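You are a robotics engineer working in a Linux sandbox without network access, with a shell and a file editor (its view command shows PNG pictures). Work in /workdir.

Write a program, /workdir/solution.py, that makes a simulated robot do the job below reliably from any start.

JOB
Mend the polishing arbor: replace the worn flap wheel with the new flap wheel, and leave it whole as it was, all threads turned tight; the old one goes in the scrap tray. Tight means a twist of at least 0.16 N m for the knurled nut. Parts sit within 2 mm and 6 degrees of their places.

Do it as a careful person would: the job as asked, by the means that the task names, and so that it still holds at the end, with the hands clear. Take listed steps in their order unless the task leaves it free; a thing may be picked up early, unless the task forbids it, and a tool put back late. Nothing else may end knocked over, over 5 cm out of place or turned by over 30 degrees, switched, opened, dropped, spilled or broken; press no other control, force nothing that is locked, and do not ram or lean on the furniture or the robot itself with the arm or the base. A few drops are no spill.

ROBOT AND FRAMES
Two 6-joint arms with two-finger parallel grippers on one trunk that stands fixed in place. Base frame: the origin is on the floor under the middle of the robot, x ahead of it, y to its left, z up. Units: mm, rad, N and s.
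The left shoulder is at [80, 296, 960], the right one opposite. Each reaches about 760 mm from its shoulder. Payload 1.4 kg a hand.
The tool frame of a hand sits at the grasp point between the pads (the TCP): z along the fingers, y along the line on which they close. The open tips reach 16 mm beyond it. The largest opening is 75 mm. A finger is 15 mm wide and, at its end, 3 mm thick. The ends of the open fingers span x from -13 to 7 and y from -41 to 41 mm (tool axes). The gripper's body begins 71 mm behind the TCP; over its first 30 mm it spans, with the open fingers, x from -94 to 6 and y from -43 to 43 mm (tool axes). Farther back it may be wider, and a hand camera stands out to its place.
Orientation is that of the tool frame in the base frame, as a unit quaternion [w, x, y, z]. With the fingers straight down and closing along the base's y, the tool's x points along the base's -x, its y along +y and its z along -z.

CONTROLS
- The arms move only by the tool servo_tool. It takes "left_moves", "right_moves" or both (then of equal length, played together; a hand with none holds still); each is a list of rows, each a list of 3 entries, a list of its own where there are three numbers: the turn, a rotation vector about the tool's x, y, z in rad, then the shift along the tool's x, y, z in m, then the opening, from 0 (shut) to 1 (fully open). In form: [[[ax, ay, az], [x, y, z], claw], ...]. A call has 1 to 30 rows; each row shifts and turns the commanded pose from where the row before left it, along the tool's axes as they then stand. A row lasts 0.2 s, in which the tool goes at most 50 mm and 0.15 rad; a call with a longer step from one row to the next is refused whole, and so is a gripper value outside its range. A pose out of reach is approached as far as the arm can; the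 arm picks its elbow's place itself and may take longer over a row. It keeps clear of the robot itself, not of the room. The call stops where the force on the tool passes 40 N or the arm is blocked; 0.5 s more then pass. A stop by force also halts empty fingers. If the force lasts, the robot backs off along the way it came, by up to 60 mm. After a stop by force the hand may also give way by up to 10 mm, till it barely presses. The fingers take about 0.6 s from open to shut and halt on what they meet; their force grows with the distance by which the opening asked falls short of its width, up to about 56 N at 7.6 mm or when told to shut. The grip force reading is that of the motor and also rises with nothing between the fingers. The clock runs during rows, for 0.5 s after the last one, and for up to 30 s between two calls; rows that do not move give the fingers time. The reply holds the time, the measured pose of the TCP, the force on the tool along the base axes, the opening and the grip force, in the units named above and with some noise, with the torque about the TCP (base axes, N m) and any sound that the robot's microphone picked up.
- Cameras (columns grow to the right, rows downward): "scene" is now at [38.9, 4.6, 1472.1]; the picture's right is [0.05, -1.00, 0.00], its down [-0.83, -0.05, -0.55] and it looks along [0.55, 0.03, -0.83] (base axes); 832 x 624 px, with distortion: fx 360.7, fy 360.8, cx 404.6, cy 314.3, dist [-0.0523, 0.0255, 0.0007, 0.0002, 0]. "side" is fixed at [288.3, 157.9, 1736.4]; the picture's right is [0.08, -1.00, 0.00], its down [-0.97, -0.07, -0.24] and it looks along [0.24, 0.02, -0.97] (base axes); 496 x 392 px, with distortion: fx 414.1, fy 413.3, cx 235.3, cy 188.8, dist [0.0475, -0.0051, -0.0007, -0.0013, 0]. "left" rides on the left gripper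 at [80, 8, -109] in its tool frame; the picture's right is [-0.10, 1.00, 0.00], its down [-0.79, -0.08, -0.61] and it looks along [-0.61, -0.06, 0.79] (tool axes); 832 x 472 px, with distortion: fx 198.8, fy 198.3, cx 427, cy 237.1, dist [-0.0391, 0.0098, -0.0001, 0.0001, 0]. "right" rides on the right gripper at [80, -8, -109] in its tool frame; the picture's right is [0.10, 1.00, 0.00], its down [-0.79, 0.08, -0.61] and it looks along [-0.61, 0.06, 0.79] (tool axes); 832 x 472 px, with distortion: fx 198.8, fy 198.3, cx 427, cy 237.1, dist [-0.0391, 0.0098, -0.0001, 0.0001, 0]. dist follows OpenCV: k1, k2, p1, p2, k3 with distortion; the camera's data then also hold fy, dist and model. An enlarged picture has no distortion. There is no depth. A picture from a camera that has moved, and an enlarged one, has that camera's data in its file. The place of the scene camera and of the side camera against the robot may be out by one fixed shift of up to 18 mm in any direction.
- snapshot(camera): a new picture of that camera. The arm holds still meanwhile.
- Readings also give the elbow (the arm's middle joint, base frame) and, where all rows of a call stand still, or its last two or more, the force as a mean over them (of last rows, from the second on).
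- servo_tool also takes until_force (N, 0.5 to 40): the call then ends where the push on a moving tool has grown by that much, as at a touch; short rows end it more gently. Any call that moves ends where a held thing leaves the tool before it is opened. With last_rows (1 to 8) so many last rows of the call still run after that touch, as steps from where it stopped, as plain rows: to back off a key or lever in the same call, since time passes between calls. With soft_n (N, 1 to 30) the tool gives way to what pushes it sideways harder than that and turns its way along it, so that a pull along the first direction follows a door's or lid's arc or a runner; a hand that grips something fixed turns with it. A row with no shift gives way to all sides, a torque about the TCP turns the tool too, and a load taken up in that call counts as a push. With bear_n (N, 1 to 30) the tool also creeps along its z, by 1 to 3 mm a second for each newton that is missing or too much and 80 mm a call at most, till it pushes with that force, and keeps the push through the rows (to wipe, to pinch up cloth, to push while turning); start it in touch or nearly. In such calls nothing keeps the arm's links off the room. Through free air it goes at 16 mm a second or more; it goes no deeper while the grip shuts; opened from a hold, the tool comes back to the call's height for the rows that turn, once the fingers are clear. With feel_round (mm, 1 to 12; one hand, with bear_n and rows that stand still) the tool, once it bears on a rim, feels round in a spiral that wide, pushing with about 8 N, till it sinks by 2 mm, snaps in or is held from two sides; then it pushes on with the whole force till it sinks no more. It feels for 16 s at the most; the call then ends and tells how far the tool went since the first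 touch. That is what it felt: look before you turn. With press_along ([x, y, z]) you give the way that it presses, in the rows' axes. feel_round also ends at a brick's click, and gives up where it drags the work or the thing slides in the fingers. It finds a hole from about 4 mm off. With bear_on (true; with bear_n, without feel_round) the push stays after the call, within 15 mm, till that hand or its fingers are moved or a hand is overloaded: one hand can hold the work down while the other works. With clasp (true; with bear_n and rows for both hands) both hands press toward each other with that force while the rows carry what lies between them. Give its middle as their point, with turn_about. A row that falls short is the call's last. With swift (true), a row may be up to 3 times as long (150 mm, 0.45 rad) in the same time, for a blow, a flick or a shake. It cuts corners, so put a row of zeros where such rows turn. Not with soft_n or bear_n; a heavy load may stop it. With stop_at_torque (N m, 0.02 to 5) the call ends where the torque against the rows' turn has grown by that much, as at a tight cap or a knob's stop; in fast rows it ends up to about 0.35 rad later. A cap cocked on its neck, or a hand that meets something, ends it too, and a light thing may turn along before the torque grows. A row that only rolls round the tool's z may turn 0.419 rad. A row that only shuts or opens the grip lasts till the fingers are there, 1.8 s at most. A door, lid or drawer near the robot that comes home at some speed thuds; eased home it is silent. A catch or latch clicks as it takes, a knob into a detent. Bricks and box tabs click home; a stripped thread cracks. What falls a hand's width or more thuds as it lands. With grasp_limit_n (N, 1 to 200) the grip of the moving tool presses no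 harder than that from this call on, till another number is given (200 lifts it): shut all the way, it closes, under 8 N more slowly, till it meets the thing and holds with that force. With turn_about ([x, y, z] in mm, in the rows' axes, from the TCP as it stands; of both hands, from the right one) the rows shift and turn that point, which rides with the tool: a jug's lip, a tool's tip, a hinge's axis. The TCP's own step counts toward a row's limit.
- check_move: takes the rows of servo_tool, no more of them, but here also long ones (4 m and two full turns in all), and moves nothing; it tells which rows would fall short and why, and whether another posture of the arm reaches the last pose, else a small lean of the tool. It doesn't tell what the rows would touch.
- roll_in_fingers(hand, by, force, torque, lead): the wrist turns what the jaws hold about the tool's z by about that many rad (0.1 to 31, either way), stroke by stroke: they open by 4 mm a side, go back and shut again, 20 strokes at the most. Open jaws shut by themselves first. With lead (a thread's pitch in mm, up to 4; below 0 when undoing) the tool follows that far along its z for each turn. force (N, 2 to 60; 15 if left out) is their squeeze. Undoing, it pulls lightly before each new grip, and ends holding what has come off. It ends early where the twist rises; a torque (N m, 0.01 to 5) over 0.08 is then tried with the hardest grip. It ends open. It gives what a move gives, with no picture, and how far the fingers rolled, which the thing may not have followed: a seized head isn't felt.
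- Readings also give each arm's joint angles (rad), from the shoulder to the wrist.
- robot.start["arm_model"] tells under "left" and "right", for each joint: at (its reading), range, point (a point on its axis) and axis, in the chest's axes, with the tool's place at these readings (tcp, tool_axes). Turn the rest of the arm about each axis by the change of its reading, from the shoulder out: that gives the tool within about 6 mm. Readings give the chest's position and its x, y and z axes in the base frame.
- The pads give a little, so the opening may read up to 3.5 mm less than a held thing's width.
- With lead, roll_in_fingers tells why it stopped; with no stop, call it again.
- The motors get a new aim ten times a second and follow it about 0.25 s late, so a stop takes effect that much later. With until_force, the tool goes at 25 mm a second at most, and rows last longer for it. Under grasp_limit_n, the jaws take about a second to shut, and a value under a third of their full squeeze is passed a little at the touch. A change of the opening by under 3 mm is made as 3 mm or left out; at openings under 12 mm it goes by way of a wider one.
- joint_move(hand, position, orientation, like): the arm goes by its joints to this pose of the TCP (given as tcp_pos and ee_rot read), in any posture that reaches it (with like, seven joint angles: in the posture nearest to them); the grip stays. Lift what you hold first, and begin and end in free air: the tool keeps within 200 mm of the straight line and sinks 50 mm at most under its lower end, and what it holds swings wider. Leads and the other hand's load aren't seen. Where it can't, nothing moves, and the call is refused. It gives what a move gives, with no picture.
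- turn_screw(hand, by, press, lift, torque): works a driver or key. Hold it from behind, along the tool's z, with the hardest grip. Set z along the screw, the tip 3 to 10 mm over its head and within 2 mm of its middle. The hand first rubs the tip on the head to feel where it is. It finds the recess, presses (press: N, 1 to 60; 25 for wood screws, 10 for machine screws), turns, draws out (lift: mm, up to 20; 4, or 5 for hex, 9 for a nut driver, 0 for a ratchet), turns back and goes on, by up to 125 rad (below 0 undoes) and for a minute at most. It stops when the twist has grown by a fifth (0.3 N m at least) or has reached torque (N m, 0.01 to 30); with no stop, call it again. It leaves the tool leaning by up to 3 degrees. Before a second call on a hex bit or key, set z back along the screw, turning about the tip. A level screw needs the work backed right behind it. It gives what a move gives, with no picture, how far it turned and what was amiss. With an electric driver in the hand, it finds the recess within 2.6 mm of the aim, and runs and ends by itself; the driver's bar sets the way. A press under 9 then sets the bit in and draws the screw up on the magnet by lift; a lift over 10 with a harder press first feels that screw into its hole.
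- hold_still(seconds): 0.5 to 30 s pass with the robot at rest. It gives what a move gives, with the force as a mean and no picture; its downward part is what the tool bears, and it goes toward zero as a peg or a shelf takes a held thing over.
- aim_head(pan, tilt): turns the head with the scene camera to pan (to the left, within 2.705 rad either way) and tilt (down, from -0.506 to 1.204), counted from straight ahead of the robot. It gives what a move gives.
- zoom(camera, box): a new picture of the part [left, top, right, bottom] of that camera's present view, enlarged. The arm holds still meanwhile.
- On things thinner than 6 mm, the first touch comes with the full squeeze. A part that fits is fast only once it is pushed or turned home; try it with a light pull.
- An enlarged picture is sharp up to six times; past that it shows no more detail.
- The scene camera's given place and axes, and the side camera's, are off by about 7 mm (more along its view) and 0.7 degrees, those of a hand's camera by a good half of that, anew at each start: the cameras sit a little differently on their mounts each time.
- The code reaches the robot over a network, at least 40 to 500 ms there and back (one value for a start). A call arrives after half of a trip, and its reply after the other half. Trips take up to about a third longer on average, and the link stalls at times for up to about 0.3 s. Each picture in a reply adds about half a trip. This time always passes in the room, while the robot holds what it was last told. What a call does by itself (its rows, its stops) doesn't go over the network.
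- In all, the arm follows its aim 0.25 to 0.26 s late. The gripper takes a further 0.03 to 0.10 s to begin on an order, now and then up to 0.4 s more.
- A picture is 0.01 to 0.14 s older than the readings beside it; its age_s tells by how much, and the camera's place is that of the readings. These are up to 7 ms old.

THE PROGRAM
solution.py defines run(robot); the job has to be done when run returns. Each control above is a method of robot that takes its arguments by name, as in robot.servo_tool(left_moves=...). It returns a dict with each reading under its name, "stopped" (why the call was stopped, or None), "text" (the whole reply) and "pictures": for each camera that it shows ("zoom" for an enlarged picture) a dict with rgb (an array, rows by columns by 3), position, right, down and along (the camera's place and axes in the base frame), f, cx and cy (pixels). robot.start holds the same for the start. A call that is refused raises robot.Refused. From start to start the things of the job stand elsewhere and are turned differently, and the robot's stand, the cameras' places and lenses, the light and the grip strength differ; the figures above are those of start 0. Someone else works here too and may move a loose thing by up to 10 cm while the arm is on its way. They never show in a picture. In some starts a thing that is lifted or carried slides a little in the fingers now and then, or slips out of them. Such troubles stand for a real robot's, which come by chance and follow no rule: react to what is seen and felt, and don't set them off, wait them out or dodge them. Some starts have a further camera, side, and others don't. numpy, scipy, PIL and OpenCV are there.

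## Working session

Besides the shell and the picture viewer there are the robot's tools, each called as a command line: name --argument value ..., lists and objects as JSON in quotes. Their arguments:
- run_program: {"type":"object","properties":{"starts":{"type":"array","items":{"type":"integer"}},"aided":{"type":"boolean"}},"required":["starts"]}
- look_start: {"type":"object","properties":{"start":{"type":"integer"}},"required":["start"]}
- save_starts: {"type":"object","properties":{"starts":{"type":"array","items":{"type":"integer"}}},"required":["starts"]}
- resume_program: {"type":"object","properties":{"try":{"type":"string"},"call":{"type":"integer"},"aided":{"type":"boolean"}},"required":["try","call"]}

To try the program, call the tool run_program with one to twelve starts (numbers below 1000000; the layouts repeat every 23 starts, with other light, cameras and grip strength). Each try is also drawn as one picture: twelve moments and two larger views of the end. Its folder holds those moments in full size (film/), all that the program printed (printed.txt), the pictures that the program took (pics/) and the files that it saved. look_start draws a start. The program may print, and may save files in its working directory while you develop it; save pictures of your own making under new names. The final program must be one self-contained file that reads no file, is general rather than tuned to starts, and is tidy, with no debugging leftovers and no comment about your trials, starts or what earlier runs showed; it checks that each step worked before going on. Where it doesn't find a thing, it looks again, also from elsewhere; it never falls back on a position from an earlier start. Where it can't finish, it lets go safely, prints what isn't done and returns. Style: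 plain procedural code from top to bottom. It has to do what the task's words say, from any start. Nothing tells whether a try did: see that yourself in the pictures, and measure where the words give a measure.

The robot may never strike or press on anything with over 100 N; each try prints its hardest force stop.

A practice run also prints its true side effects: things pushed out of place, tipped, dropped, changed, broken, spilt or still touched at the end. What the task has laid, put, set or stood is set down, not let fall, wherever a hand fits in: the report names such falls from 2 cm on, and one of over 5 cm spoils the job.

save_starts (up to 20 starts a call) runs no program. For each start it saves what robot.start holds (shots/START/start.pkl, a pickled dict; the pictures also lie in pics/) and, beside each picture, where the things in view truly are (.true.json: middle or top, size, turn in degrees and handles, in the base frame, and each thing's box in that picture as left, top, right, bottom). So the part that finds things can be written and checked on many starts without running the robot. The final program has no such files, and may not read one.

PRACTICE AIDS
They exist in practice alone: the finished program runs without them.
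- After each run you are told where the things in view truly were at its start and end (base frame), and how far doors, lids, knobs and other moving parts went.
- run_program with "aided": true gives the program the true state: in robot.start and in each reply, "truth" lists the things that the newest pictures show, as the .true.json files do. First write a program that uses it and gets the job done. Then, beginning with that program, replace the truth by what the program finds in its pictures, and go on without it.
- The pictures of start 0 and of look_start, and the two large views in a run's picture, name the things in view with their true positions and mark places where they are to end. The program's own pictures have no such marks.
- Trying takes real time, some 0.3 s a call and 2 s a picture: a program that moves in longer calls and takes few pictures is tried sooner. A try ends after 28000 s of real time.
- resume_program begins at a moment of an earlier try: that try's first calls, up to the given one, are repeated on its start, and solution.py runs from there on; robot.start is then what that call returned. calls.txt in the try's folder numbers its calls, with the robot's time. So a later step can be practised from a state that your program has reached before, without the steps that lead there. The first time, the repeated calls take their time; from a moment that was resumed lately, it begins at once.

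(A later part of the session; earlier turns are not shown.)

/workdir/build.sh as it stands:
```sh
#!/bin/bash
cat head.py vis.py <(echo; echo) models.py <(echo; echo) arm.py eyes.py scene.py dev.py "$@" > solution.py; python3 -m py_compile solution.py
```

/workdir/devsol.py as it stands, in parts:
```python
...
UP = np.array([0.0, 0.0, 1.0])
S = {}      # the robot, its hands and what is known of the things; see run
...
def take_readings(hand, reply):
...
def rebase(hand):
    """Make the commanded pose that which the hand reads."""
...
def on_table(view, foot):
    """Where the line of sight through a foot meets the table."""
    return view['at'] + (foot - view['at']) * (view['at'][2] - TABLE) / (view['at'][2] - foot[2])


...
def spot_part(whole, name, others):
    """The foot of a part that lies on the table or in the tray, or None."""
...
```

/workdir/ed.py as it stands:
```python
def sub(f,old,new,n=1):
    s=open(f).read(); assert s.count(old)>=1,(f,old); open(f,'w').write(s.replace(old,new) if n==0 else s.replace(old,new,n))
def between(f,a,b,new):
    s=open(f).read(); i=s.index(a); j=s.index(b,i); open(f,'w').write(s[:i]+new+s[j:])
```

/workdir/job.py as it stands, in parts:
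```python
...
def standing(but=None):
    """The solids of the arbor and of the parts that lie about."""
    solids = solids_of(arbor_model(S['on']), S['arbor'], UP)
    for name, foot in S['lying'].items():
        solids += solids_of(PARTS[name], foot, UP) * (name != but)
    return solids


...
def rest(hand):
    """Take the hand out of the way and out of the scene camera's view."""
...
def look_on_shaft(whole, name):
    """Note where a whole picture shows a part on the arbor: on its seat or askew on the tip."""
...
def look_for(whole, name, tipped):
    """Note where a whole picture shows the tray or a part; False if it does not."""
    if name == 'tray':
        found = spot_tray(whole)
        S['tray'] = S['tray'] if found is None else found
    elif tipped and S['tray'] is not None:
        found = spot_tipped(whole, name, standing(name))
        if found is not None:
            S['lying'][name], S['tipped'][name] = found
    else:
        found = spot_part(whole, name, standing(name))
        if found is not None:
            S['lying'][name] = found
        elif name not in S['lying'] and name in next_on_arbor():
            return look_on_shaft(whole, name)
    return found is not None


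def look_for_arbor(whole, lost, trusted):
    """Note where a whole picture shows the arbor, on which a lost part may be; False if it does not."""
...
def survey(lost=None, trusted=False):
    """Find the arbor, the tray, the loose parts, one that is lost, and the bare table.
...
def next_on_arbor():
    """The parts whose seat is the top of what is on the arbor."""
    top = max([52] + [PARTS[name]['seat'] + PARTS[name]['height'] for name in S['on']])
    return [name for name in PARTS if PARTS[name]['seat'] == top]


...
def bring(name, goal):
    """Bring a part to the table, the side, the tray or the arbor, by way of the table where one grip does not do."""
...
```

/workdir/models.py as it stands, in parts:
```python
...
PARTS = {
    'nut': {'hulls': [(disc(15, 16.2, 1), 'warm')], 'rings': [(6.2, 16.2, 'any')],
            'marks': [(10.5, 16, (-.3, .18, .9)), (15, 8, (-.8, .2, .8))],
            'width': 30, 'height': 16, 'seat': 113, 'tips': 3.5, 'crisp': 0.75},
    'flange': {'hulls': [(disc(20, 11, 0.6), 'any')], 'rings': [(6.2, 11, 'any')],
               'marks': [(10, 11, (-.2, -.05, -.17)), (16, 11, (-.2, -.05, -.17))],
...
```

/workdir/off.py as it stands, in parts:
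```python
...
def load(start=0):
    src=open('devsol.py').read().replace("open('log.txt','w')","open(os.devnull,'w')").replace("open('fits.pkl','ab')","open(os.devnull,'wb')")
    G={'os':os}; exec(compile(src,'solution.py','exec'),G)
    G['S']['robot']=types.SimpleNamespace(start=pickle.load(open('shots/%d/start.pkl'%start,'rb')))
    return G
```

```bash
cd /workdir && grep -h "^on arbor" runs/04[45]*/log.txt runs/03[1-8]*/log.txt | awk '{printf "%s:%s ", $3, $NF} END{print ""}' | tr ' ' '\n' | sort | tr '\n' ' '; cat > e14.py <<'EOF'
from ed import sub,between
sub('job.py','''        found = spot_part(whole, name, standing(name))
        if found is not None:
            S['lying'][name] = found
        elif name not in S['lying'] and name in next_on_arbor():
            return look_on_shaft(whole, name)
''','''        found = spot_part(whole, name, standing(name))
        # A part on its seat looks much like one on the table behind the arbor.
        behind = on_table(whole, S['arbor'] + PARTS[name]['seat'] * UP)
        if (name not in S['lying'] and name in next_on_arbor()
                and (found is None or np.linalg.norm(found - behind) < 30) and look_on_shaft(whole, name)):
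            return True
        if found is not None:
            S['lying'][name] = found
''')
EOF
python3 e14.py
```

```text
 flange:0.0 flange:0.0 flange:0.0 flange:0.0 flange:0.0 flange:0.0 flange:0.0 flange:0.0 flange:0.0 flange:0.0 flange:0.0 flange:0.0 flange:0.0 flange:0.0 flange:0.0 flange:0.0 flange:0.0 flange:0.0 flange:0.0 flange:0.0 flange:0.0 flange:0.0 flange:0.0 flange:0.0 flange:0.0 flange:0.0 flange:0.0 flange:0.0 flange:0.0 flange:0.0 flange:0.0 flange:0.0 flange:0.0 flange:0.0 flange:0.0 flange:0.0 flange:0.0 flange:0.0 flange:0.0 flange:0.0 flange:0.001 flange:0.009 flange:0.046 flange:0.052 flange:0.055 flange:0.056 flange:0.061 flange:0.075 flange:0.078 flange:0.097 flange:0.163 flange:0.167 flange:0.168 flange:0.168 flange:0.178 flange:0.179 flange:0.186 flange:0.189 flange:0.576 flange:0.807 flange:0.828 fleece:0.0 fleece:0.0 fleece:0.0 fleece:0.0 fleece:0.0 fleece:0.0 fleece:0.0 fleece:0.0 fleece:0.0 fleece:0.0 fleece:0.0 fleece:0.0 fleece:0.0 fleece:0.0 fleece:0.0 fleece:0.0 fleece:0.0 fleece:0.0 fleece:0.0 fleece:0.0 fleece:0.0 fleece:0.0 fleece:0.0 fleece:0.0 fleece:0.0 fleece:0.0 fleece:0.0 fleece:0.0 fleece:0.0 fleece:0.0 fleece:0.0 fleece:0.0 fleece:0.0 fleece:0.001 fleece:0.001 fleece:0.001 fleece:0.001 fleece:0.001 fleece:0.001 fleece:0.001 fleece:0.001 fleece:0.001 fleece:0.001 fleece:0.001 fleece:0.001 fleece:0.001 fleece:0.001 fleece:0.001 fleece:0.001 fleece:0.001 fleece:0.001 fleece:0.001 fleece:0.001 fleece:0.001 fleece:0.001 fleece:0.001 fleece:0.001 fleece:0.001 fleece:0.001 fleece:0.001 fleece:0.001 fleece:0.001 fleece:0.001 fleece:0.001 fleece:0.001 fleece:0.001 fleece:0.001 fleece:0.001 fleece:0.001 fleece:0.001 fleece:0.001 fleece:0.001 fleece:0.001 fleece:0.001 fleece:0.001 fleece:0.001 fleece:0.001 fleece:0.001 fleece:0.001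 fleece:0.001 fleece:0.001 fleece:0.001 fleece:0.001 fleece:0.001 fleece:0.001 fleece:0.001 fleece:0.001 fleece:0.001 fleece:0.001 fleece:0.001 fleece:0.001 fleece:0.002 fleece:0.089 fleece:0.812 fleece:0.84 fleece:0.844 fleece:0.868 fleece:0.877 fleece:0.88 fleece:0.902 fleece:0.902 fleece:0.905 fleece:0.911 fleece:0.927 new:0.0 new:0.0 new:0.0 new:0.0 new:0.0 new:0.0 new:0.0 new:0.0 new:0.0 new:0.0 new:0.0 new:0.0 new:0.0 new:0.0 new:0.0 new:0.0 new:0.0 new:0.0 new:0.0 new:0.0 new:0.0 new:0.0 new:0.0 new:0.0 new:0.005 new:0.682 new:0.7 new:0.706 new:0.718 new:0.719 new:0.727 new:0.74 new:0.746 new:0.753 new:0.767 new:0.767 new:0.775 new:0.777 new:0.778 new:0.783 new:0.795 nut:0.0 nut:0.0 nut:0.0 nut:0.0 nut:0.0 nut:0.0 nut:0.0 nut:0.0 nut:0.0 nut:0.0 nut:0.0 nut:0.0 nut:0.0 nut:0.0 nut:0.0 nut:0.0 nut:0.0 nut:0.0 nut:0.0 nut:0.0 nut:0.0 nut:0.0 nut:0.0 nut:0.0 nut:0.0 nut:0.0 nut:0.0 nut:0.0 nut:0.0 nut:0.0 nut:0.0 nut:0.0 nut:0.0 nut:0.0 nut:0.0 nut:0.0 nut:0.0 nut:0.0 nut:0.017 nut:0.042 nut:0.096 nut:0.13 nut:0.156 nut:0.173 nut:0.246 nut:0.249 nut:0.256 nut:0.377 nut:0.543 nut:0.573 nut:0.574 nut:0.621 nut:0.636 nut:0.637 nut:0.639 nut:0.645 nut:0.659 nut:0.66 nut:0.669 nut:0.671 nut:0.673 nut:0.679 nut:0.689 nut:0.703 nut:0.734 nut:0.738 nut:0.743 nut:0.769 nut:0.794 nut:0.795 nut:0.861 worn:0.039 worn:0.048 worn:0.05 worn:0.05 worn:0.053 worn:0.057 worn:0.058 worn:0.061 worn:0.07 worn:0.074 worn:0.074 worn:0.074 worn:0.077 worn:0.078 worn:0.079 worn:0.08 worn:0.08 worn:0.082 worn:0.083 worn:0.085 worn:0.086 worn:0.092 worn:0.092 worn:0.093 worn:0.093 worn:0.095 worn:0.099 worn:0.1 worn:0.1 worn:0.101 worn:0.102 worn:0.103 worn:0.104 worn:0.104 worn:0.105 worn:0.107 worn:0.107 worn:0.108 worn:0.108 worn:0.11 worn:0.111 worn:0.111 worn:0.111 worn:0.112 worn:0.113 worn:0.114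 worn:0.115 worn:0.115 worn:0.116 worn:0.117 worn:0.117 worn:0.118 worn:0.119 worn:0.121 worn:0.121 worn:0.128 worn:0.129 worn:0.134 worn:0.138 worn:0.138 worn:0.139 worn:0.14 worn:0.14 worn:0.141 worn:0.141 worn:0.142 worn:0.142 worn:0.142 worn:0.142 worn:0.143 worn:0.144 worn:0.144 worn:0.144 worn:0.144 worn:0.144 worn:0.145 worn:0.145 worn:0.145 worn:0.146 worn:0.146 worn:0.146 worn:0.146 worn:0.147 worn:0.147 worn:0.147 worn:0.147 worn:0.147 worn:0.148 worn:0.148 worn:0.148 worn:0.148 worn:0.148 worn:0.148 worn:0.148 worn:0.149 worn:0.149 worn:0.149 worn:0.149 worn:0.149 worn:0.149 worn:0.15 worn:0.15 worn:0.15 worn:0.151 worn:0.151 worn:0.151 worn:0.152 worn:0.152 worn:0.152 worn:0.152 worn:0.152 worn:0.152 worn:0.152 worn:0.153 worn:0.153 worn:0.153 worn:0.153 worn:0.153 worn:0.153 worn:0.154 worn:0.154 worn:0.154 worn:0.155 worn:0.155 worn:0.155 worn:0.155 worn:0.156 worn:0.156 worn:0.156 worn:0.156 worn:0.156 worn:0.156 worn:0.156 worn:0.156 worn:0.156 worn:0.157 worn:0.157 worn:0.157 worn:0.157 worn:0.157 worn:0.157 worn:0.157 worn:0.158 worn:0.158 worn:0.159 worn:0.159 worn:0.159 worn:0.159 worn:0.159 worn:0.16 worn:0.16 worn:0.161 worn:0.163 worn:0.164 worn:0.164 worn:0.178 worn:0.604 worn:0.636 worn:0.677 worn:0.691 worn:0.706 worn:0.739 worn:0.746 worn:0.765 worn:0.769 worn:0.807 
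```

```bash
cd /workdir && tail -32 runs/045_start324/calls.txt | awk '{printf "%s:%s:%s  ", $1,$2,$4}'; cat > exp13.py <<'EOF'


def run(robot):
    st=pickle.load(open('/workdir/runs/045_start324/state_3.pkl','rb'))
    S.clear(); S.update(st,robot=robot)
    for hand in S['hands']:
        take_readings(hand,robot.hold_still(seconds=0.5)); hand['aim']=hand['read']; rebase(hand); hand['resting']=True; hand['held']=None
    S['on']=[]
    survey('worn wheel'); print(S['on'],S['lying'],S['tipped'])
    bring('worn wheel','tray'); print(S['on'],S['lying'],S['tipped'])
    for hand in S['hands']: rest(hand)
EOF
./build.sh job.py exp13.py
```

```text
198:391.2:servo_tool  199:391.4:zoom  200:391.9:zoom  201:393.4:servo_tool  202:394.5:servo_tool  203:395.6:servo_tool  204:396.5:servo_tool  205:397.4:servo_tool  206:400.3:servo_tool  207:401.3:joint_move  208:402.6:aim_head  209:402.8:snapshot  210:403.3:zoom  211:403.8:zoom  212:404.2:zoom  213:404.7:zoom  214:405.5:zoom  215:406.0:zoom  216:407.0:zoom  217:407.8:zoom  218:408.7:zoom  219:409.3:zoom  220:410.3:zoom  221:410.7:snapshot  222:412.4:servo_tool  223:413.3:servo_tool  224:414.2:servo_tool  225:415.1:joint_move  226:416.2:servo_tool  227:417.1:servo_tool  228:418.0:servo_tool  229:418.9:joint_move  
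```

resume_program --try "045_start324" --call 207

```text
start 324: the program ran to its end; ended at 508 s after 72 calls; force stops 0; side effects: none; picture: runs/046_start324/film.png
truly, at the start (base frame, mm): polishing arbor middle [527.0, 174.0, 804.0], turned -69.0 degrees; new flap wheel middle [409.0, 75.0, 755.0], turned 91.0 degrees; fleece wheel middle [527.0, 174.0, 832.0], turned -69.0 degrees; arbor flange middle [527.0, 174.0, 847.0], turned -69.0 degrees; knurled nut middle [527.0, 174.0, 861.0], turned -69.0 degrees; worn flap wheel middle [527.0, 174.0, 807.0], turned -69.0 degrees; scrap tray top [435.0, -210.0, 744.0], turned -90.0 degrees; scrap tray middle [435.0, -210.0, 757.0], turned -90.0 degrees; polishing compound bar middle [375.0, 480.0, 750.0], turned -79.0 degrees; small flap wheel middle [455.0, -360.0, 750.0], turned -103.0 degrees
truly, at the end (base frame, mm): polishing arbor middle [526.0, 174.0, 804.0], turned -67.0 degrees; new flap wheel middle [409.0, 75.0, 755.0], turned 91.0 degrees; fleece wheel middle [389.0, 267.0, 750.0], turned -58.0 degrees; arbor flange middle [501.0, 302.0, 745.0], turned -51.0 degrees; knurled nut middle [439.0, 168.0, 748.0], turned -16.0 degrees; worn flap wheel middle [441.0, -211.0, 759.0], turned 166.0 degrees; scrap tray top [435.0, -210.0, 744.0], turned -90.0 degrees; polishing compound bar middle [375.0, 480.0, 750.0], turned -79.0 degrees; small flap wheel middle [455.0, -360.0, 750.0], turned -103.0 degrees; scrap tray middle [435.0, -210.0, 757.0], turned -90.0 degrees
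['worn wheel'] {'new wheel': array([408.73,  74.34, 740.  ]), 'nut': array([439.48, 166.84, 740.  ]), 'flange': array([503.92, 301.22, 740.  ]), 'fleece wheel': array([390.79, 267.21, 740.  ])} {}
[] {'new wheel': array([408.73,  74.34, 740.  ]), 'nut': array([439.48, 166.84, 740.  ]), 'flange': array([503.92, 301.22, 740.  ]), 'fleece wheel': array([390.79, 267.21, 740.  ]), 'worn wheel': array([ 445.48, -209.78,  742.23])} {}
```

```bash
cd /workdir && python3 mkfinal.py && cp final.py solution.py && python3 -m py_compile solution.py && wc -l solution.py && diff bak39/final.py solution.py; grep -n "note(\|trace(\|keep(\|tr(\|pickle\|open(" solution.py; mkdir -p bak46 && cp head.py vis.py models.py arm.py eyes.py scene.py dev.py job.py final.py bak46/
```

```text
1630 lines
1630 solution.py
258c258
<     'worn wheel': {'hulls': [([(27.2, 0), (27.2, 30)], 'dark')], 'rings': [(17.4, 30, 'any')],
---
>     'worn wheel': {'hulls': [([(27.2, 0), (27.2, 30)], 'dark')], 'rings': [(17.4, 30, 'any'), (5.1, 30, 'dark')],
290c290
<             'held': None, 'resting': False, 'known': 0.5,
---
>             'held': None, 'resting': False, 'known': 0.5, 'doubts': 0,
387c387
<         if reply['stopped']:
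---
>         if reply['stopped'] or 'out of reach' in reply['text']:
389c389
<             raise Slip(reply['stopped'])
---
>             raise Slip(reply['stopped'] or 'the arm falls short')
417,418c417,418
<     """The pose to command for these joint angles."""
<     position, rot = forward(hand, q)[:2]
---
>     """The pose to command for these joint angles, as far as the joints go."""
>     position, rot = forward(hand, np.clip(q, *(hand['range'] + [0.04, -0.04]).T))[:2]
517a518,525
> def shrunk(view, times):
>     """A hand's view with so many times fewer pixels each way."""
>     rgb, covered = (cv2.resize(view[key], None, fx=1 / times, fy=1 / times, interpolation=cv2.INTER_AREA)
>                     for key in ('rgb', 'covered'))
>     return dict(view, rgb=cv2.GaussianBlur(rgb, (0, 0), 0.7), covered=covered,
>                 f=view['f'] / times, centre=(view['centre'] + 0.5) / times - 0.5)
> 
> 
777a786
> CAMERA = np.array([97, 0, -96.0])       # the camera's outer edge in the tool frame
869c878
<             wrist, camera = pose[0] + [[-44, 0, -200], [97, 0, -96]] @ pose[1].T
---
>             wrist, camera = pose[0] + [[-44, 0, -200], CAMERA] @ pose[1].T
906,908c915,917
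<     """A pose above another at a level, drawn in toward the shoulder as far as the reach demands."""
<     pose = raised(pose, max(level - pose[0][2], 0))
<     inward = unit((hand['points'][0] - pose[0]) * [1, 1, 0])
---
>     """A pose above another at a level, drawn in toward the shoulder and straightened as far as the reach demands."""
>     position, rot = raised(pose, max(level - pose[0][2], 0))
>     inward = unit((hand['points'][0] - position) * [1, 1, 0])
910c919
<         if in_reach(hand, pose, 0.55):
---
>         if in_reach(hand, (position, rot), 0.55):
912,913c921,931
<         pose = pose[0] + 6 * inward, pose[1]
<     return pose
---
>         position, rot = position + 6 * inward, turn(0.06 * (rot[:, 2] @ inward > 0) * np.cross(UP, inward)) @ rot
>     return position, rot
> 
> 
> def skirting(hand, poses, step):
>     """Steps from pose to pose, which bow out where the camera would come too near to the shoulder."""
>     way = [pose for a, b in zip(poses, poses[1:]) for pose in between(a, b, step, 0.12)]
>     for k, (position, rot) in enumerate(way[:-1]):
>         outward = unit((position - hand['points'][0]) * [1, 1, 0])
>         way[k] = position + max(100 - (position + rot @ CAMERA - hand['points'][0]) @ outward, 0) * outward, rot
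>     return way
925c943
<         if all(room(hand, pose, things) > least for a, b in zip(way, way[1:]) for pose in between(a, b, 10)):
---
>         if all(room(hand, pose, things) > least for pose in skirting(hand, way, 10)):
927c945
<     glide(hand, *way[1:], step=28)
---
>     glide(hand, *skirting(hand, way, 28), step=45)
941c959
<     glide(hand, rest_pose(hand), step=42)
---
>     glide(hand, *skirting(hand, [pose_of(hand), rest_pose(hand)], 42), step=45)
993a1012,1016
>         # A part on its seat looks much like one on the table behind the arbor.
>         behind = on_table(whole, S['arbor'] + PARTS[name]['seat'] * UP)
>         if (name not in S['lying'] and name in next_on_arbor()
>                 and (found is None or np.linalg.norm(found - behind) < 30) and look_on_shaft(whole, name)):
>             return True
996,997d1018
<         elif name not in S['lying'] and name in next_on_arbor():
<             return look_on_shaft(whole, name)
1099c1120
<     """Find how the held part sits in the fingers."""
---
>     """Find how the held part sits in the fingers, in which it may have slid down or swung."""
1101c1122,1125
<     view = hand_view(hand, box_of(PARTS[name], foot, axis), 25, 3.5)
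---
>     part = PARTS[name]
>     view = hand_view(hand, box_of(part, foot, axis), 25, 3.5)
>     if name == 'worn wheel':
>         view = shrunk(view, 3)      # which evens out its ragged flaps
1103,1107c1127,1133
<     for pitch in (0, 0.13, -0.13, 0.26, -0.26, 0.4, -0.4):
<         rot = turn(facing[:, 1] * pitch)
<         found = fit_model(view, PARTS[name], here + rot @ (foot - here), rot @ axis, 9, 7, 0.08)
<         fits.append(fit_model(view, PARTS[name], *found[:2], 0, 4, 0.08))
<         if fits[-1][2] > PARTS[name]['crisp']:
---
>     for doubt, slide, swing in sorted((1.2 * a + abs(b), 12 * a, 0.13 * b) for a in range(3) for b in range(3, -4, -1)):
>         rot = turn(facing[:, 1] * swing)
>         found = fit_model(view, part, here + rot @ (foot - here) - slide * UP, rot @ axis, 9, 7, 0.08)
>         found = fit_model(view, part, *found[:2], 0, 4, 0.08)
>         share = (found[2] + all_round(view, part, *found[:2])) / 2
>         fits.append((*found[:2], share - 0.015 * doubt))
>         if share > 0.7:
1110c1136
<     if share > 0.5 * PARTS[name]['crisp']:
---
>     if share > 0.36:
1183c1209,1211
<     """Lower the held part from above a place till it stands, and let go."""
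---
>     """Lower the held part from above a place till it stands, and let go.
> 
>     A touch that comes too early is doubted at first, and believed the more often it comes."""
1189c1217,1218
<         if depth is None or hand['read'][0][2] - pose[0][2] > 24:
---
>         if depth is None or hand['read'][0][2] - pose[0][2] > 24 + 12 * hand['doubts']:
>             hand['doubts'] += 1
1194c1223
<     foot, axis = held_pose(hand)
---
>     (foot, axis), hand['doubts'] = held_pose(hand), 0
1302,1303c1331,1339
<     glide(hand, raised(low, SHAFT + 14 - seat_of(name)), step=7)
<     see_held(hand)
---
>     lift = SHAFT + 14 - seat_of(name)
>     for _ in range(3):
>         glide(hand, raised(low, lift), step=7)
>         see_held(hand)
>         clear = held_pose(hand)[0][2] - S['arbor'][2] - SHAFT
>         if clear > 6:
>             return
>         lift += 14 - clear
>     raise Slip('the %s does not come clear of the shaft' % name)
1337d1372
<     see_held(hand)
1544a1580
>             see_held(hand)
1557a1594,1597
>         for S['side'] in (0, 0.3, -0.3):
>             with suppress(Slip, Trouble, S['robot'].Refused):
>                 if hand['held'] and grips(hand, hand['held'][0]):
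>                     park(hand, hand, 0)
1559,1562c1599,1600
<             if hand['held']:
<                 park(hand, hand, 0)
<         with suppress(Slip, Trouble, S['robot'].Refused):
<             if not hand['held']:
---
>             if not (hand['held'] and grips(hand, hand['held'][0])):
>                 hand['held'] = None
```

```bash
cd /workdir && python3 -c "
import pickle,numpy as np
R=pickle.load(open('held.pkl','rb')); F=np.concatenate([r[3] for r in R]); print(len(F),(F[:,7]==0).sum(),((F[:,7]==0)&(F[:,6]>0)).sum(),np.isnan(F).any(),abs(F[:,:3]).max(0))"; cmp final.py solution.py && echo same
```

```text
24864 0 0 False [44.92830914 23.57654274 69.75211492]
same
```

run_program --starts '[257,258,259,260,261,262,263,264,265,266,267,268]'

```text
start 257: the program ran to its end; ended at 896 s after 496 calls; force stops 0; side effects: none; picture: runs/047_start257/film.png
truly, at the start (base frame, mm): polishing arbor middle [482.0, 94.0, 804.0], turned -124.0 degrees; new flap wheel middle [358.0, 45.0, 755.0], turned -12.0 degrees; fleece wheel middle [482.0, 94.0, 832.0], turned -124.0 degrees; arbor flange middle [482.0, 94.0, 847.0], turned -124.0 degrees; knurled nut middle [482.0, 94.0, 861.0], turned -124.0 degrees; worn flap wheel middle [482.0, 94.0, 807.0], turned -124.0 degrees; scrap tray top [435.0, -310.0, 744.0], turned -90.0 degrees; scrap tray middle [435.0, -310.0, 757.0], turned -90.0 degrees; polishing compound bar middle [375.0, 380.0, 750.0], turned -79.0 degrees; leaflet middle [663.0, 68.0, 873.0], turned -94.0 degrees; small flap wheel middle [455.0, -460.0, 750.0], turned -103.0 degrees
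truly, at the end (base frame, mm): polishing arbor middle [483.0, 93.0, 804.0], turned -124.0 degrees; new flap wheel middle [483.0, 93.0, 807.0], turned -6.0 degrees; fleece wheel middle [483.0, 93.0, 832.0], turned -124.0 degrees; arbor flange middle [483.0, 93.0, 847.0], turned -124.0 degrees; knurled nut middle [483.0, 93.0, 861.0], turned -114.0 degrees; worn flap wheel middle [437.0, -308.0, 759.0], turned 133.0 degrees; scrap tray top [435.0, -310.0, 744.0], turned -90.0 degrees; polishing compound bar middle [375.0, 380.0, 750.0], turned -79.0 degrees; small flap wheel middle [455.0, -460.0, 750.0], turned -103.0 degrees; scrap tray middle [435.0, -310.0, 757.0], turned -90.0 degrees

start 258: the program ran to its end; ended at 828 s after 471 calls; force stops 0; side effects: none; picture: runs/047_start258/film.png
truly, at the start (base frame, mm): polishing arbor middle [366.0, 136.0, 804.0], turned -34.0 degrees; new flap wheel middle [470.0, -5.0, 755.0], turned -124.0 degrees; fleece wheel middle [366.0, 136.0, 832.0], turned -34.0 degrees; arbor flange middle [366.0, 136.0, 847.0], turned -34.0 degrees; knurled nut middle [366.0, 136.0, 861.0], turned -34.0 degrees; worn flap wheel middle [366.0, 136.0, 807.0], turned -34.0 degrees; scrap tray top [385.0, -260.0, 744.0], turned -90.0 degrees; polishing compound bar middle [325.0, 430.0, 750.0], turned -79.0 degrees; scrap tray middle [385.0, -260.0, 757.0], turned -90.0 degrees; small flap wheel middle [405.0, -410.0, 750.0], turned -103.0 degrees
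truly, at the end (base frame, mm): polishing arbor middle [365.0, 136.0, 804.0], turned -36.0 degrees; new flap wheel middle [366.0, 135.0, 807.0], turned -119.0 degrees; fleece wheel middle [365.0, 135.0, 832.0], turned -36.0 degrees; arbor flange middle [365.0, 135.0, 847.0], turned -36.0 degrees; knurled nut middle [365.0, 136.0, 861.0], turned 91.0 degrees; worn flap wheel middle [394.0, -259.0, 759.0], turned 173.0 degrees; scrap tray top [385.0, -260.0, 744.0], turned -90.0 degrees; polishing compound bar middle [325.0, 430.0, 750.0], turned -79.0 degrees; small flap wheel middle [405.0, -410.0, 750.0], turned -103.0 degrees; scrap tray middle [385.0, -260.0, 757.0], turned -90.0 degrees

start 259: the program ran to its end; ended at 1069 s after 610 calls; force stops 0; side effects: none; picture: runs/047_start259/film.png
truly, at the start (base frame, mm): polishing arbor middle [516.0, 34.0, 804.0], turned -77.0 degrees; new flap wheel middle [471.0, 253.0, 755.0], turned 8.0 degrees; fleece wheel middle [516.0, 34.0, 832.0], turned -77.0 degrees; arbor flange middle [516.0, 34.0, 847.0], turned -77.0 degrees; knurled nut middle [516.0, 34.0, 861.0], turned -77.0 degrees; worn flap wheel middle [516.0, 34.0, 807.0], turned -77.0 degrees; scrap tray top [485.0, -310.0, 744.0], turned -90.0 degrees; scrap tray middle [485.0, -310.0, 757.0], turned -90.0 degrees; polishing compound bar middle [425.0, 380.0, 750.0], turned -79.0 degrees
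truly, at the end (base frame, mm): polishing arbor middle [517.0, 34.0, 804.0], turned -78.0 degrees; new flap wheel middle [517.0, 34.0, 807.0], turned -18.0 degrees; fleece wheel middle [517.0, 34.0, 832.0], turned -79.0 degrees; arbor flange middle [517.0, 34.0, 847.0], turned -5.0 degrees; knurled nut middle [517.0, 34.0, 861.0], turned 76.0 degrees; worn flap wheel middle [496.0, -307.0, 759.0], turned -148.0 degrees; scrap tray top [485.0, -310.0, 744.0], turned -90.0 degrees; polishing compound bar middle [425.0, 380.0, 750.0], turned -79.0 degrees; small flap wheel middle [505.0, -460.0, 750.0], turned -103.0 degrees; scrap tray middle [485.0, -310.0, 757.0], turned -90.0 degrees

start 260: the program ran to its end; ended at 1036 s after 517 calls; force stops 0; side effects: none; picture: runs/047_start260/film.png
truly, at the start (base frame, mm): polishing arbor middle [482.0, 87.0, 804.0], turned -116.0 degrees; new flap wheel middle [555.0, 340.0, 755.0], turned -3.0 degrees; fleece wheel middle [482.0, 87.0, 832.0], turned -116.0 degrees; arbor flange middle [482.0, 87.0, 847.0], turned -116.0 degrees; knurled nut middle [482.0, 87.0, 861.0], turned -116.0 degrees; worn flap wheel middle [482.0, 87.0, 807.0], turned -116.0 degrees; scrap tray top [485.0, -160.0, 744.0], turned -90.0 degrees; scrap tray middle [485.0, -160.0, 757.0], turned -90.0 degrees; polishing compound bar middle [425.0, 530.0, 750.0], turned -79.0 degrees; small flap wheel middle [505.0, -310.0, 750.0], turned -103.0 degrees
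truly, at the end (base frame, mm): polishing arbor middle [483.0, 88.0, 804.0], turned -119.0 degrees; new flap wheel middle [483.0, 88.0, 807.0], turned -39.0 degrees; fleece wheel middle [482.0, 88.0, 832.0], turned -119.0 degrees; arbor flange middle [482.0, 88.0, 847.0], turned -119.0 degrees; knurled nut middle [483.0, 88.0, 861.0], turned 112.0 degrees; worn flap wheel middle [496.0, -163.0, 759.0], turned -141.0 degrees; scrap tray top [485.0, -160.0, 744.0], turned -90.0 degrees; polishing compound bar middle [425.0, 530.0, 750.0], turned -79.0 degrees; small flap wheel middle [505.0, -310.0, 750.0], turned -103.0 degrees

start 261: the program ran to its end; ended at 1105 s after 570 calls; force stops 0; side effects: none; picture: runs/047_start261/film.png
truly, at the start (base frame, mm): polishing arbor middle [502.0, 41.0, 804.0], turned -125.0 degrees; new flap wheel middle [524.0, 261.0, 755.0], turned -166.0 degrees; fleece wheel middle [502.0, 41.0, 832.0], turned -125.0 degrees; arbor flange middle [502.0, 41.0, 847.0], turned -125.0 degrees; knurled nut middle [502.0, 41.0, 861.0], turned -125.0 degrees; worn flap wheel middle [502.0, 41.0, 807.0], turned -125.0 degrees; scrap tray top [535.0, -210.0, 744.0], turned -90.0 degrees; scrap tray middle [535.0, -210.0, 757.0], turned -90.0 degrees
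truly, at the end (base frame, mm): polishing arbor middle [503.0, 40.0, 804.0], turned -119.0 degrees; new flap wheel middle [504.0, 40.0, 807.0], turned 171.0 degrees; fleece wheel middle [503.0, 40.0, 832.0], turned -114.0 degrees; arbor flange middle [503.0, 40.0, 847.0], turned -114.0 degrees; knurled nut middle [503.0, 40.0, 861.0], turned 34.0 degrees; worn flap wheel middle [542.0, -212.0, 759.0], turned -137.0 degrees; scrap tray top [535.0, -210.0, 744.0], turned -90.0 degrees; polishing compound bar middle [475.0, 480.0, 750.0], turned -79.0 degrees

start 262: the program ran to its end; ended at 897 s after 495 calls; force stops 0; side effects: none; picture: runs/047_start262/film.png
truly, at the start (base frame, mm): polishing arbor middle [524.0, 196.0, 804.0], turned -78.0 degrees; new flap wheel middle [663.0, 216.0, 755.0], turned -91.0 degrees; fleece wheel middle [524.0, 196.0, 832.0], turned -78.0 degrees; arbor flange middle [524.0, 196.0, 847.0], turned -78.0 degrees; knurled nut middle [524.0, 196.0, 861.0], turned -78.0 degrees; worn flap wheel middle [524.0, 196.0, 807.0], turned -78.0 degrees; scrap tray top [585.0, -160.0, 744.0], turned -90.0 degrees; scrap tray middle [585.0, -160.0, 757.0], turned -90.0 degrees; polishing compound bar middle [525.0, 530.0, 750.0], turned -79.0 degrees
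truly, at the end (base frame, mm): polishing arbor middle [524.0, 196.0, 804.0], turned -78.0 degrees; new flap wheel middle [525.0, 196.0, 807.0], turned -73.0 degrees; fleece wheel middle [524.0, 196.0, 832.0], turned -78.0 degrees; arbor flange middle [524.0, 196.0, 847.0], turned -78.0 degrees; knurled nut middle [524.0, 196.0, 861.0], turned 41.0 degrees; worn flap wheel middle [594.0, -161.0, 759.0], turned -106.0 degrees; scrap tray top [585.0, -160.0, 744.0], turned -90.0 degrees; polishing compound bar middle [525.0, 530.0, 750.0], turned -79.0 degrees

start 263: the program ran to its end; ended at 907 s after 525 calls; force stops 0; side effects: none; picture: runs/047_start263/film.png
truly, at the start (base frame, mm): polishing arbor middle [462.0, 48.0, 804.0], turned 172.0 degrees; new flap wheel middle [598.0, 79.0, 755.0], turned 179.0 degrees; fleece wheel middle [462.0, 48.0, 832.0], turned 172.0 degrees; arbor flange middle [462.0, 48.0, 847.0], turned 172.0 degrees; knurled nut middle [462.0, 48.0, 861.0], turned 172.0 degrees; worn flap wheel middle [462.0, 48.0, 807.0], turned 172.0 degrees; scrap tray top [301.0, -244.0, 744.0], turned -135.0 degrees; scrap tray middle [301.0, -244.0, 757.0], turned -135.0 degrees; small flap wheel middle [209.0, -364.0, 750.0], turned -148.0 degrees
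truly, at the end (base frame, mm): polishing arbor middle [463.0, 49.0, 804.0], turned 170.0 degrees; new flap wheel middle [463.0, 49.0, 807.0], turned 134.0 degrees; fleece wheel middle [463.0, 49.0, 832.0], turned 170.0 degrees; arbor flange middle [463.0, 49.0, 847.0], turned 170.0 degrees; knurled nut middle [463.0, 49.0, 861.0], turned -77.0 degrees; worn flap wheel middle [293.0, -250.0, 759.0], turned -139.0 degrees; scrap tray top [301.0, -244.0, 744.0], turned -135.0 degrees; small flap wheel middle [209.0, -364.0, 750.0], turned -148.0 degrees; scrap tray middle [301.0, -244.0, 757.0], turned -135.0 degrees

start 264: the program ran to its end; ended at 1035 s after 545 calls; force stops 0; side effects: none; picture: runs/047_start264/film.png
truly, at the start (base frame, mm): polishing arbor middle [393.0, 124.0, 804.0], turned -127.0 degrees; new flap wheel middle [429.0, 236.0, 755.0], turned 165.0 degrees; fleece wheel middle [393.0, 124.0, 832.0], turned -127.0 degrees; arbor flange middle [393.0, 124.0, 847.0], turned -127.0 degrees; knurled nut middle [393.0, 124.0, 861.0], turned -127.0 degrees; worn flap wheel middle [393.0, 124.0, 807.0], turned -127.0 degrees; scrap tray top [435.0, -260.0, 744.0], turned -90.0 degrees; polishing compound bar middle [375.0, 430.0, 750.0], turned -79.0 degrees; scrap tray middle [435.0, -260.0, 757.0], turned -90.0 degrees
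truly, at the end (base frame, mm): polishing arbor middle [388.0, 130.0, 804.0], turned -137.0 degrees; new flap wheel middle [388.0, 130.0, 807.0], turned 126.0 degrees; fleece wheel middle [387.0, 130.0, 832.0], turned -135.0 degrees; arbor flange middle [387.0, 130.0, 847.0], turned -141.0 degrees; knurled nut middle [388.0, 130.0, 861.0], turned -36.0 degrees; worn flap wheel middle [445.0, -265.0, 759.0], turned 116.0 degrees; scrap tray top [435.0, -260.0, 744.0], turned -90.0 degrees; polishing compound bar middle [375.0, 430.0, 750.0], turned -79.0 degrees; small flap wheel middle [455.0, -410.0, 750.0], turned -103.0 degrees; scrap tray middle [435.0, -260.0, 757.0], turned -90.0 degrees

start 265: the program ran to its end; ended at 860 s after 492 calls; force stops 0; side effects: none; picture: runs/047_start265/film.png
truly, at the start (base frame, mm): polishing arbor middle [396.0, 162.0, 804.0], turned -10.0 degrees; new flap wheel middle [346.0, 277.0, 755.0], turned -52.0 degrees; fleece wheel middle [396.0, 162.0, 832.0], turned -10.0 degrees; arbor flange middle [396.0, 162.0, 847.0], turned -10.0 degrees; knurled nut middle [396.0, 162.0, 861.0], turned -10.0 degrees; worn flap wheel middle [396.0, 162.0, 807.0], turned -10.0 degrees; scrap tray top [512.0, -10.0, 744.0], turned -59.0 degrees; polishing compound bar middle [375.0, 430.0, 750.0], turned -79.0 degrees; scrap tray middle [512.0, -10.0, 757.0], turned -59.0 degrees
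truly, at the end (base frame, mm): polishing arbor middle [396.0, 162.0, 804.0], turned -11.0 degrees; new flap wheel middle [397.0, 163.0, 807.0], turned -74.0 degrees; fleece wheel middle [396.0, 162.0, 832.0], turned -11.0 degrees; arbor flange middle [396.0, 162.0, 847.0], turned -26.0 degrees; knurled nut middle [396.0, 162.0, 861.0], turned 93.0 degrees; worn flap wheel middle [510.0, -8.0, 759.0], turned 10.0 degrees; scrap tray top [512.0, -10.0, 744.0], turned -59.0 degrees; polishing compound bar middle [375.0, 430.0, 750.0], turned -79.0 degrees; small flap wheel middle [455.0, -410.0, 750.0], turned -103.0 degrees

start 266: the program ran to its end; ended at 913 s after 492 calls; force stops 0; side effects: none; picture: runs/047_start266/film.png
truly, at the start (base frame, mm): polishing arbor middle [447.0, 213.0, 804.0], turned -68.0 degrees; new flap wheel middle [618.0, 301.0, 755.0], turned -27.0 degrees; fleece wheel middle [447.0, 213.0, 832.0], turned -68.0 degrees; arbor flange middle [447.0, 213.0, 847.0], turned -68.0 degrees; knurled nut middle [447.0, 213.0, 861.0], turned -68.0 degrees; worn flap wheel middle [447.0, 213.0, 807.0], turned -68.0 degrees; scrap tray top [535.0, -210.0, 744.0], turned -90.0 degrees; polishing compound bar middle [475.0, 480.0, 750.0], turned -79.0 degrees; scrap tray middle [535.0, -210.0, 757.0], turned -90.0 degrees
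truly, at the end (base frame, mm): polishing arbor middle [448.0, 214.0, 804.0], turned -70.0 degrees; new flap wheel middle [449.0, 214.0, 807.0], turned -41.0 degrees; fleece wheel middle [448.0, 214.0, 832.0], turned -69.0 degrees; arbor flange middle [448.0, 214.0, 847.0], turned -69.0 degrees; knurled nut middle [448.0, 214.0, 861.0], turned 42.0 degrees; worn flap wheel middle [545.0, -214.0, 759.0], turned -110.0 degrees; scrap tray top [535.0, -210.0, 744.0], turned -90.0 degrees; polishing compound bar middle [475.0, 480.0, 750.0], turned -79.0 degrees; small flap wheel middle [555.0, -360.0, 750.0], turned -103.0 degrees

start 267: the program ran to its end; ended at 920 s after 497 calls; force stops 0; side effects: none; picture: runs/047_start267/film.png
truly, at the start (base frame, mm): polishing arbor middle [372.0, 152.0, 804.0], turned -73.0 degrees; new flap wheel middle [556.0, 476.0, 755.0], turned -12.0 degrees; fleece wheel middle [372.0, 152.0, 832.0], turned -73.0 degrees; arbor flange middle [372.0, 152.0, 847.0], turned -73.0 degrees; knurled nut middle [372.0, 152.0, 861.0], turned -73.0 degrees; worn flap wheel middle [372.0, 152.0, 807.0], turned -73.0 degrees; scrap tray top [435.0, -160.0, 744.0], turned -90.0 degrees; scrap tray middle [435.0, -160.0, 757.0], turned -90.0 degrees; polishing compound bar middle [375.0, 530.0, 750.0], turned -79.0 degrees; small flap wheel middle [455.0, -310.0, 750.0], turned -103.0 degrees
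truly, at the end (base frame, mm): polishing arbor middle [373.0, 152.0, 804.0], turned -76.0 degrees; new flap wheel middle [372.0, 152.0, 807.0], turned -60.0 degrees; fleece wheel middle [372.0, 152.0, 832.0], turned -77.0 degrees; arbor flange middle [372.0, 152.0, 847.0], turned -77.0 degrees; knurled nut middle [373.0, 152.0, 861.0], turned 165.0 degrees; worn flap wheel middle [437.0, -160.0, 759.0], turned -84.0 degrees; scrap tray top [435.0, -160.0, 744.0], turned -90.0 degrees; polishing compound bar middle [375.0, 530.0, 750.0], turned -79.0 degrees; small flap wheel middle [455.0, -310.0, 750.0], turned -103.0 degrees

start 268: the program ran to its end; ended at 923 s after 537 calls; force stops 0; side effects: none; picture: runs/047_start268/film.png
truly, at the start (base frame, mm): polishing arbor middle [449.0, 169.0, 804.0], turned -161.0 degrees; new flap wheel middle [555.0, 316.0, 755.0], turned 120.0 degrees; fleece wheel middle [449.0, 169.0, 832.0], turned -161.0 degrees; arbor flange middle [449.0, 169.0, 847.0], turned -161.0 degrees; knurled nut middle [449.0, 169.0, 861.0], turned -161.0 degrees; worn flap wheel middle [449.0, 169.0, 807.0], turned -161.0 degrees; scrap tray top [535.0, -210.0, 744.0], turned -90.0 degrees; polishing compound bar middle [475.0, 480.0, 750.0], turned -79.0 degrees; scrap tray middle [535.0, -210.0, 757.0], turned -90.0 degrees
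truly, at the end (base frame, mm): polishing arbor middle [448.0, 170.0, 804.0], turned -161.0 degrees; new flap wheel middle [449.0, 170.0, 807.0], turned 98.0 degrees; fleece wheel middle [448.0, 169.0, 832.0], turned -162.0 degrees; arbor flange middle [448.0, 169.0, 847.0], turned -162.0 degrees; knurled nut middle [448.0, 170.0, 861.0], turned 63.0 degrees; worn flap wheel middle [542.0, -213.0, 759.0], turned 174.0 degrees; scrap tray top [535.0, -210.0, 744.0], turned -90.0 degrees; polishing compound bar middle [475.0, 480.0, 750.0], turned -79.0 degrees
```

```bash
cd /workdir && cmp final.py solution.py && echo same; ls -d runs/047* ; for d in runs/047_start*; do echo "$d calls=$(wc -l < $d/calls.txt) aim=$(grep -c aim_head $d/calls.txt) snap=$(grep -c snapshot $d/calls.txt) zoom=$(grep -c zoom $d/calls.txt) printed=$(wc -l < $d/printed.txt)"; done; ls runs/047_start259
```

```text
same
runs/047_start257
runs/047_start258
runs/047_start259
runs/047_start260
runs/047_start261
runs/047_start262
runs/047_start263
runs/047_start264
runs/047_start265
runs/047_start266
runs/047_start267
runs/047_start268
runs/047_start257 calls=496 aim=3 snap=3 zoom=164 printed=0
runs/047_start258 calls=471 aim=3 snap=3 zoom=159 printed=0
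runs/047_start259 calls=610 aim=4 snap=4 zoom=195 printed=0
runs/047_start260 calls=517 aim=3 snap=3 zoom=168 printed=0
runs/047_start261 calls=570 aim=4 snap=4 zoom=184 printed=0
runs/047_start262 calls=495 aim=3 snap=3 zoom=163 printed=0
runs/047_start263 calls=525 aim=4 snap=4 zoom=176 printed=0
runs/047_start264 calls=545 aim=5 snap=5 zoom=195 printed=0
runs/047_start265 calls=492 aim=4 snap=4 zoom=179 printed=0
runs/047_start266 calls=492 aim=3 snap=3 zoom=164 printed=0
runs/047_start267 calls=497 aim=3 snap=3 zoom=164 printed=0
runs/047_start268 calls=537 aim=3 snap=3 zoom=189 printed=0
calls.txt
film
film.png
pics
printed.txt
solution.py
```

```bash
cd /workdir && grep -n "^def " solution.py; echo; grep -n "survey(\|aim_head" solution.py; for s in 257 259 261 263 264 265; do echo "== $s"; grep -n aim_head runs/047_start$s/calls.txt | cut -c1-160; done; head -5 runs/047_start259/calls.txt | cut -c1-250
```

```text
41:def unit(v):
45:def turn(vector):
49:def project(view, points):
54:def make_view(picture):
62:def hidden(points, eye, solids):
77:def solids_of(model, foot, axis):
82:def outline(model, foot, axis, view, others=()):
116:def normals_of(view, rows):
124:def edge_profiles(view, pixels, normal, paints, reach):
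140:def usable(view, pixels):
150:def pixel_shifts(view, points, normal):
156:def best_shift(view, rows, paints, across, deep):
181:def edge_offsets(view, rows, paints, width):
195:def fit(view, shape, foot, axis, across=6.0, deep=6.0, lean=0.0):
229:def disc(radius, height, bevel, z=0):
267:def arbor_model(names):
284:def new_hand(name):
302:def take_readings(hand, reply):
311:def pose_of(hand):
316:def angle_between(a, b):
320:def leaning(yaw, tilt):
325:def heading(hand, point):
329:def forward(hand, q):
342:def inverse(hand, pose, q=None):
356:def in_reach(hand, pose, bend=0.85):
363:def between(start, end, step=45.0, swing=0.14):
371:def play(hand, aims):
394:def grips(hand, name):
399:def rebase(hand):
409:def joints_at(hand, pose, q=None):
416:def aim_for(hand, q):
422:def leading(hand, poses, force=0.0):
433:def as_read(hand, pose):
437:def raised(pose, height):
441:def glide(hand, *poses, step=12.0):
449:def ease(hand, pose, step=3.0):
458:def settle(hand, pose, across=1.2, high=1.5):
473:def let_go(hand, claw):
487:def enlarge(camera, view, points, pad=8, most=6.0):
498:def mounted(hand, view):
504:def hand_view(hand, points, pad=12, most=6.0):
518:def shrunk(view, times):
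526:def find_fingers(hand):
546:def box_of(model, foot, axis):
552:def fit_model(view, model, foot, axis=UP, across=6.0, deep=6.0, lean=0.0, others=()):
566:def tones_at(view, points):
573:def toned(view, points=GRID[30:110, 70:250]):
581:def closer(whole, points, pad):
586:def likeness(view, model, feet, axis=UP):
603:def candidates(whole, model, others, grid, weights=1):
616:def on_table(view, foot):
621:def spot_thing(whole, model, enough, others=(), grid=GRID):
632:def lying_model(name, ground=(0, 0, 0)):
638:def spot_part(whole, name, others):
647:def tipped_model(name, ground=(0, 0, 0)):
654:def depth_of(name, axis):
659:def all_round(view, model, foot, axis):
667:def fit_tipped(view, name, guess):
687:def facing_axis(view, middle, axis):
691:def cube(name, middle):
695:def spot_near(whole, name, guess):
704:def spot_tipped(whole, name, others):
718:def spot_on_tip(whole, name):
727:def tray_corners(tray):
733:def fit_tray(view, guess, free):
760:def spot_tray(whole):
766:def bare_table(whole, arbor):
795:def grasp_pose(foot, tips, yaw, tilt):
801:def beneath(name, foot, axis):
806:def holding_pose(hand, place, yaw, most=FORWARD):
815:def tipped_pose(name, yaw, tilt):
821:def held_pose(hand):
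827:def arbor_pose(height, swing=0.0):
832:def standing(but=None):
840:def posts(but=None):
848:def room(hand, pose, things):
861:def bare_at(point):
867:def choose_lean(hand, foot, pose_at, swings, tilts=(None,), but=None, strain=True):
885:def lean_to_pick(hand, name, foot, least=0.0, strain=True, widest=1.2):
891:def nearest_hands(place):
895:def lean_to_right(name):
909:def lean_to_place(hand, foot, strain=True):
914:def overhead(hand, pose, level):
925:def skirting(hand, poses, step):
934:def travel(hand, goal):
948:def rest_pose(hand, swing=0.0):
953:def rest(hand):
966:def table_views():
981:def is_on_arbor(whole, name):
990:def look_on_shaft(whole, name):
1001:def look_for(whole, name, tipped):
1022:def look_for_arbor(whole, lost, trusted):
1035:def survey(lost=None, trusted=False):
1057:def next_on_arbor():
1065:def guesses(hand, model, foot, sure):
1076:def locate(hand, model, foot, sure, enough, others=()):
1100:def see_arbor(hand, sure=True):
1119:def see_held(hand):
1142:def shut(hand, name):
1152:def shut_on(hand, name, foot, axis=UP):
1160:def pick_up(hand, name, lean):
1182:def pick_tipped(name):
1208:def set_down(hand, foot, yaw):
1231:def choose_spot(hand, taker, least):
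1249:def park(hand, taker, least):
1256:def in_tray(foot):
1260:def tray_spots():
1266:def put_in_tray(hand):
1291:def plan_strokes(hand):
1301:def meet_arbor(hand):
1313:def seat_of(name):
1317:def take_off(hand, name):
1342:def thread_on(hand, over):
1365:def put_on(hand):
1394:def swing_to(hand, goal, pose_at, force=0.0, before=(), step=0.13):
1401:def gauge_strokes(hand, sides):
1413:def start_stroke(hand):
1426:def stroke(hand, goal, pose_at, force):
1435:def swing_back(hand, goal, pose_at):
1442:def undo_nut(hand):
1459:def screw_nut(hand):
1490:def recover(name):
1506:def fetch(name, taker, least):
1524:def turn_over(hand):
1534:def tray_hand(name):
1543:def arrived(name, goal):
1552:def make_room(name):
1563:def bring(name, goal):
1591:def stand_down():
1605:def run(robot):

970:        robot.aim_head(pan=pan, tilt=1.0)
1035:def survey(lost=None, trusted=False):
1454:            survey(trusted=True)
1500:    survey(None if any(hand['held'] for hand in S['hands']) else name)
1619:        survey('new wheel')
1624:        survey('worn wheel')
== 257
5:5 7.8 s aim_head
110:110 262.2 s aim_head
488:488 892.7 s aim_head
== 259
5:5 7.9 s aim_head
148:148 320.6 s aim_head
352:352 605.6 s aim_head
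602:602 1065.2 s aim_head
== 261
5:5 8.8 s aim_head
144:144 330.9 s aim_head
150:150 336.1 s aim_head
562:562 1100.1 s aim_head
== 263
5:5 8.0 s aim_head
112:112 261.9 s aim_head
240:240 424.9 s aim_head
517:517 904.1 s aim_head
== 264
5:5 8.7 s aim_head
108:108 274.8 s aim_head
192:192 395.6 s aim_head
346:346 636.1 s aim_head
537:537 1030.3 s aim_head
== 265
5:5 7.9 s aim_head
108:108 258.1 s aim_head
287:287 491.9 s aim_head
484:484 856.7 s aim_head
1 2.5 s servo_tool
2 3.3 s joint_move
3 5.8 s servo_tool
4 6.7 s joint_move
5 7.9 s aim_head
```

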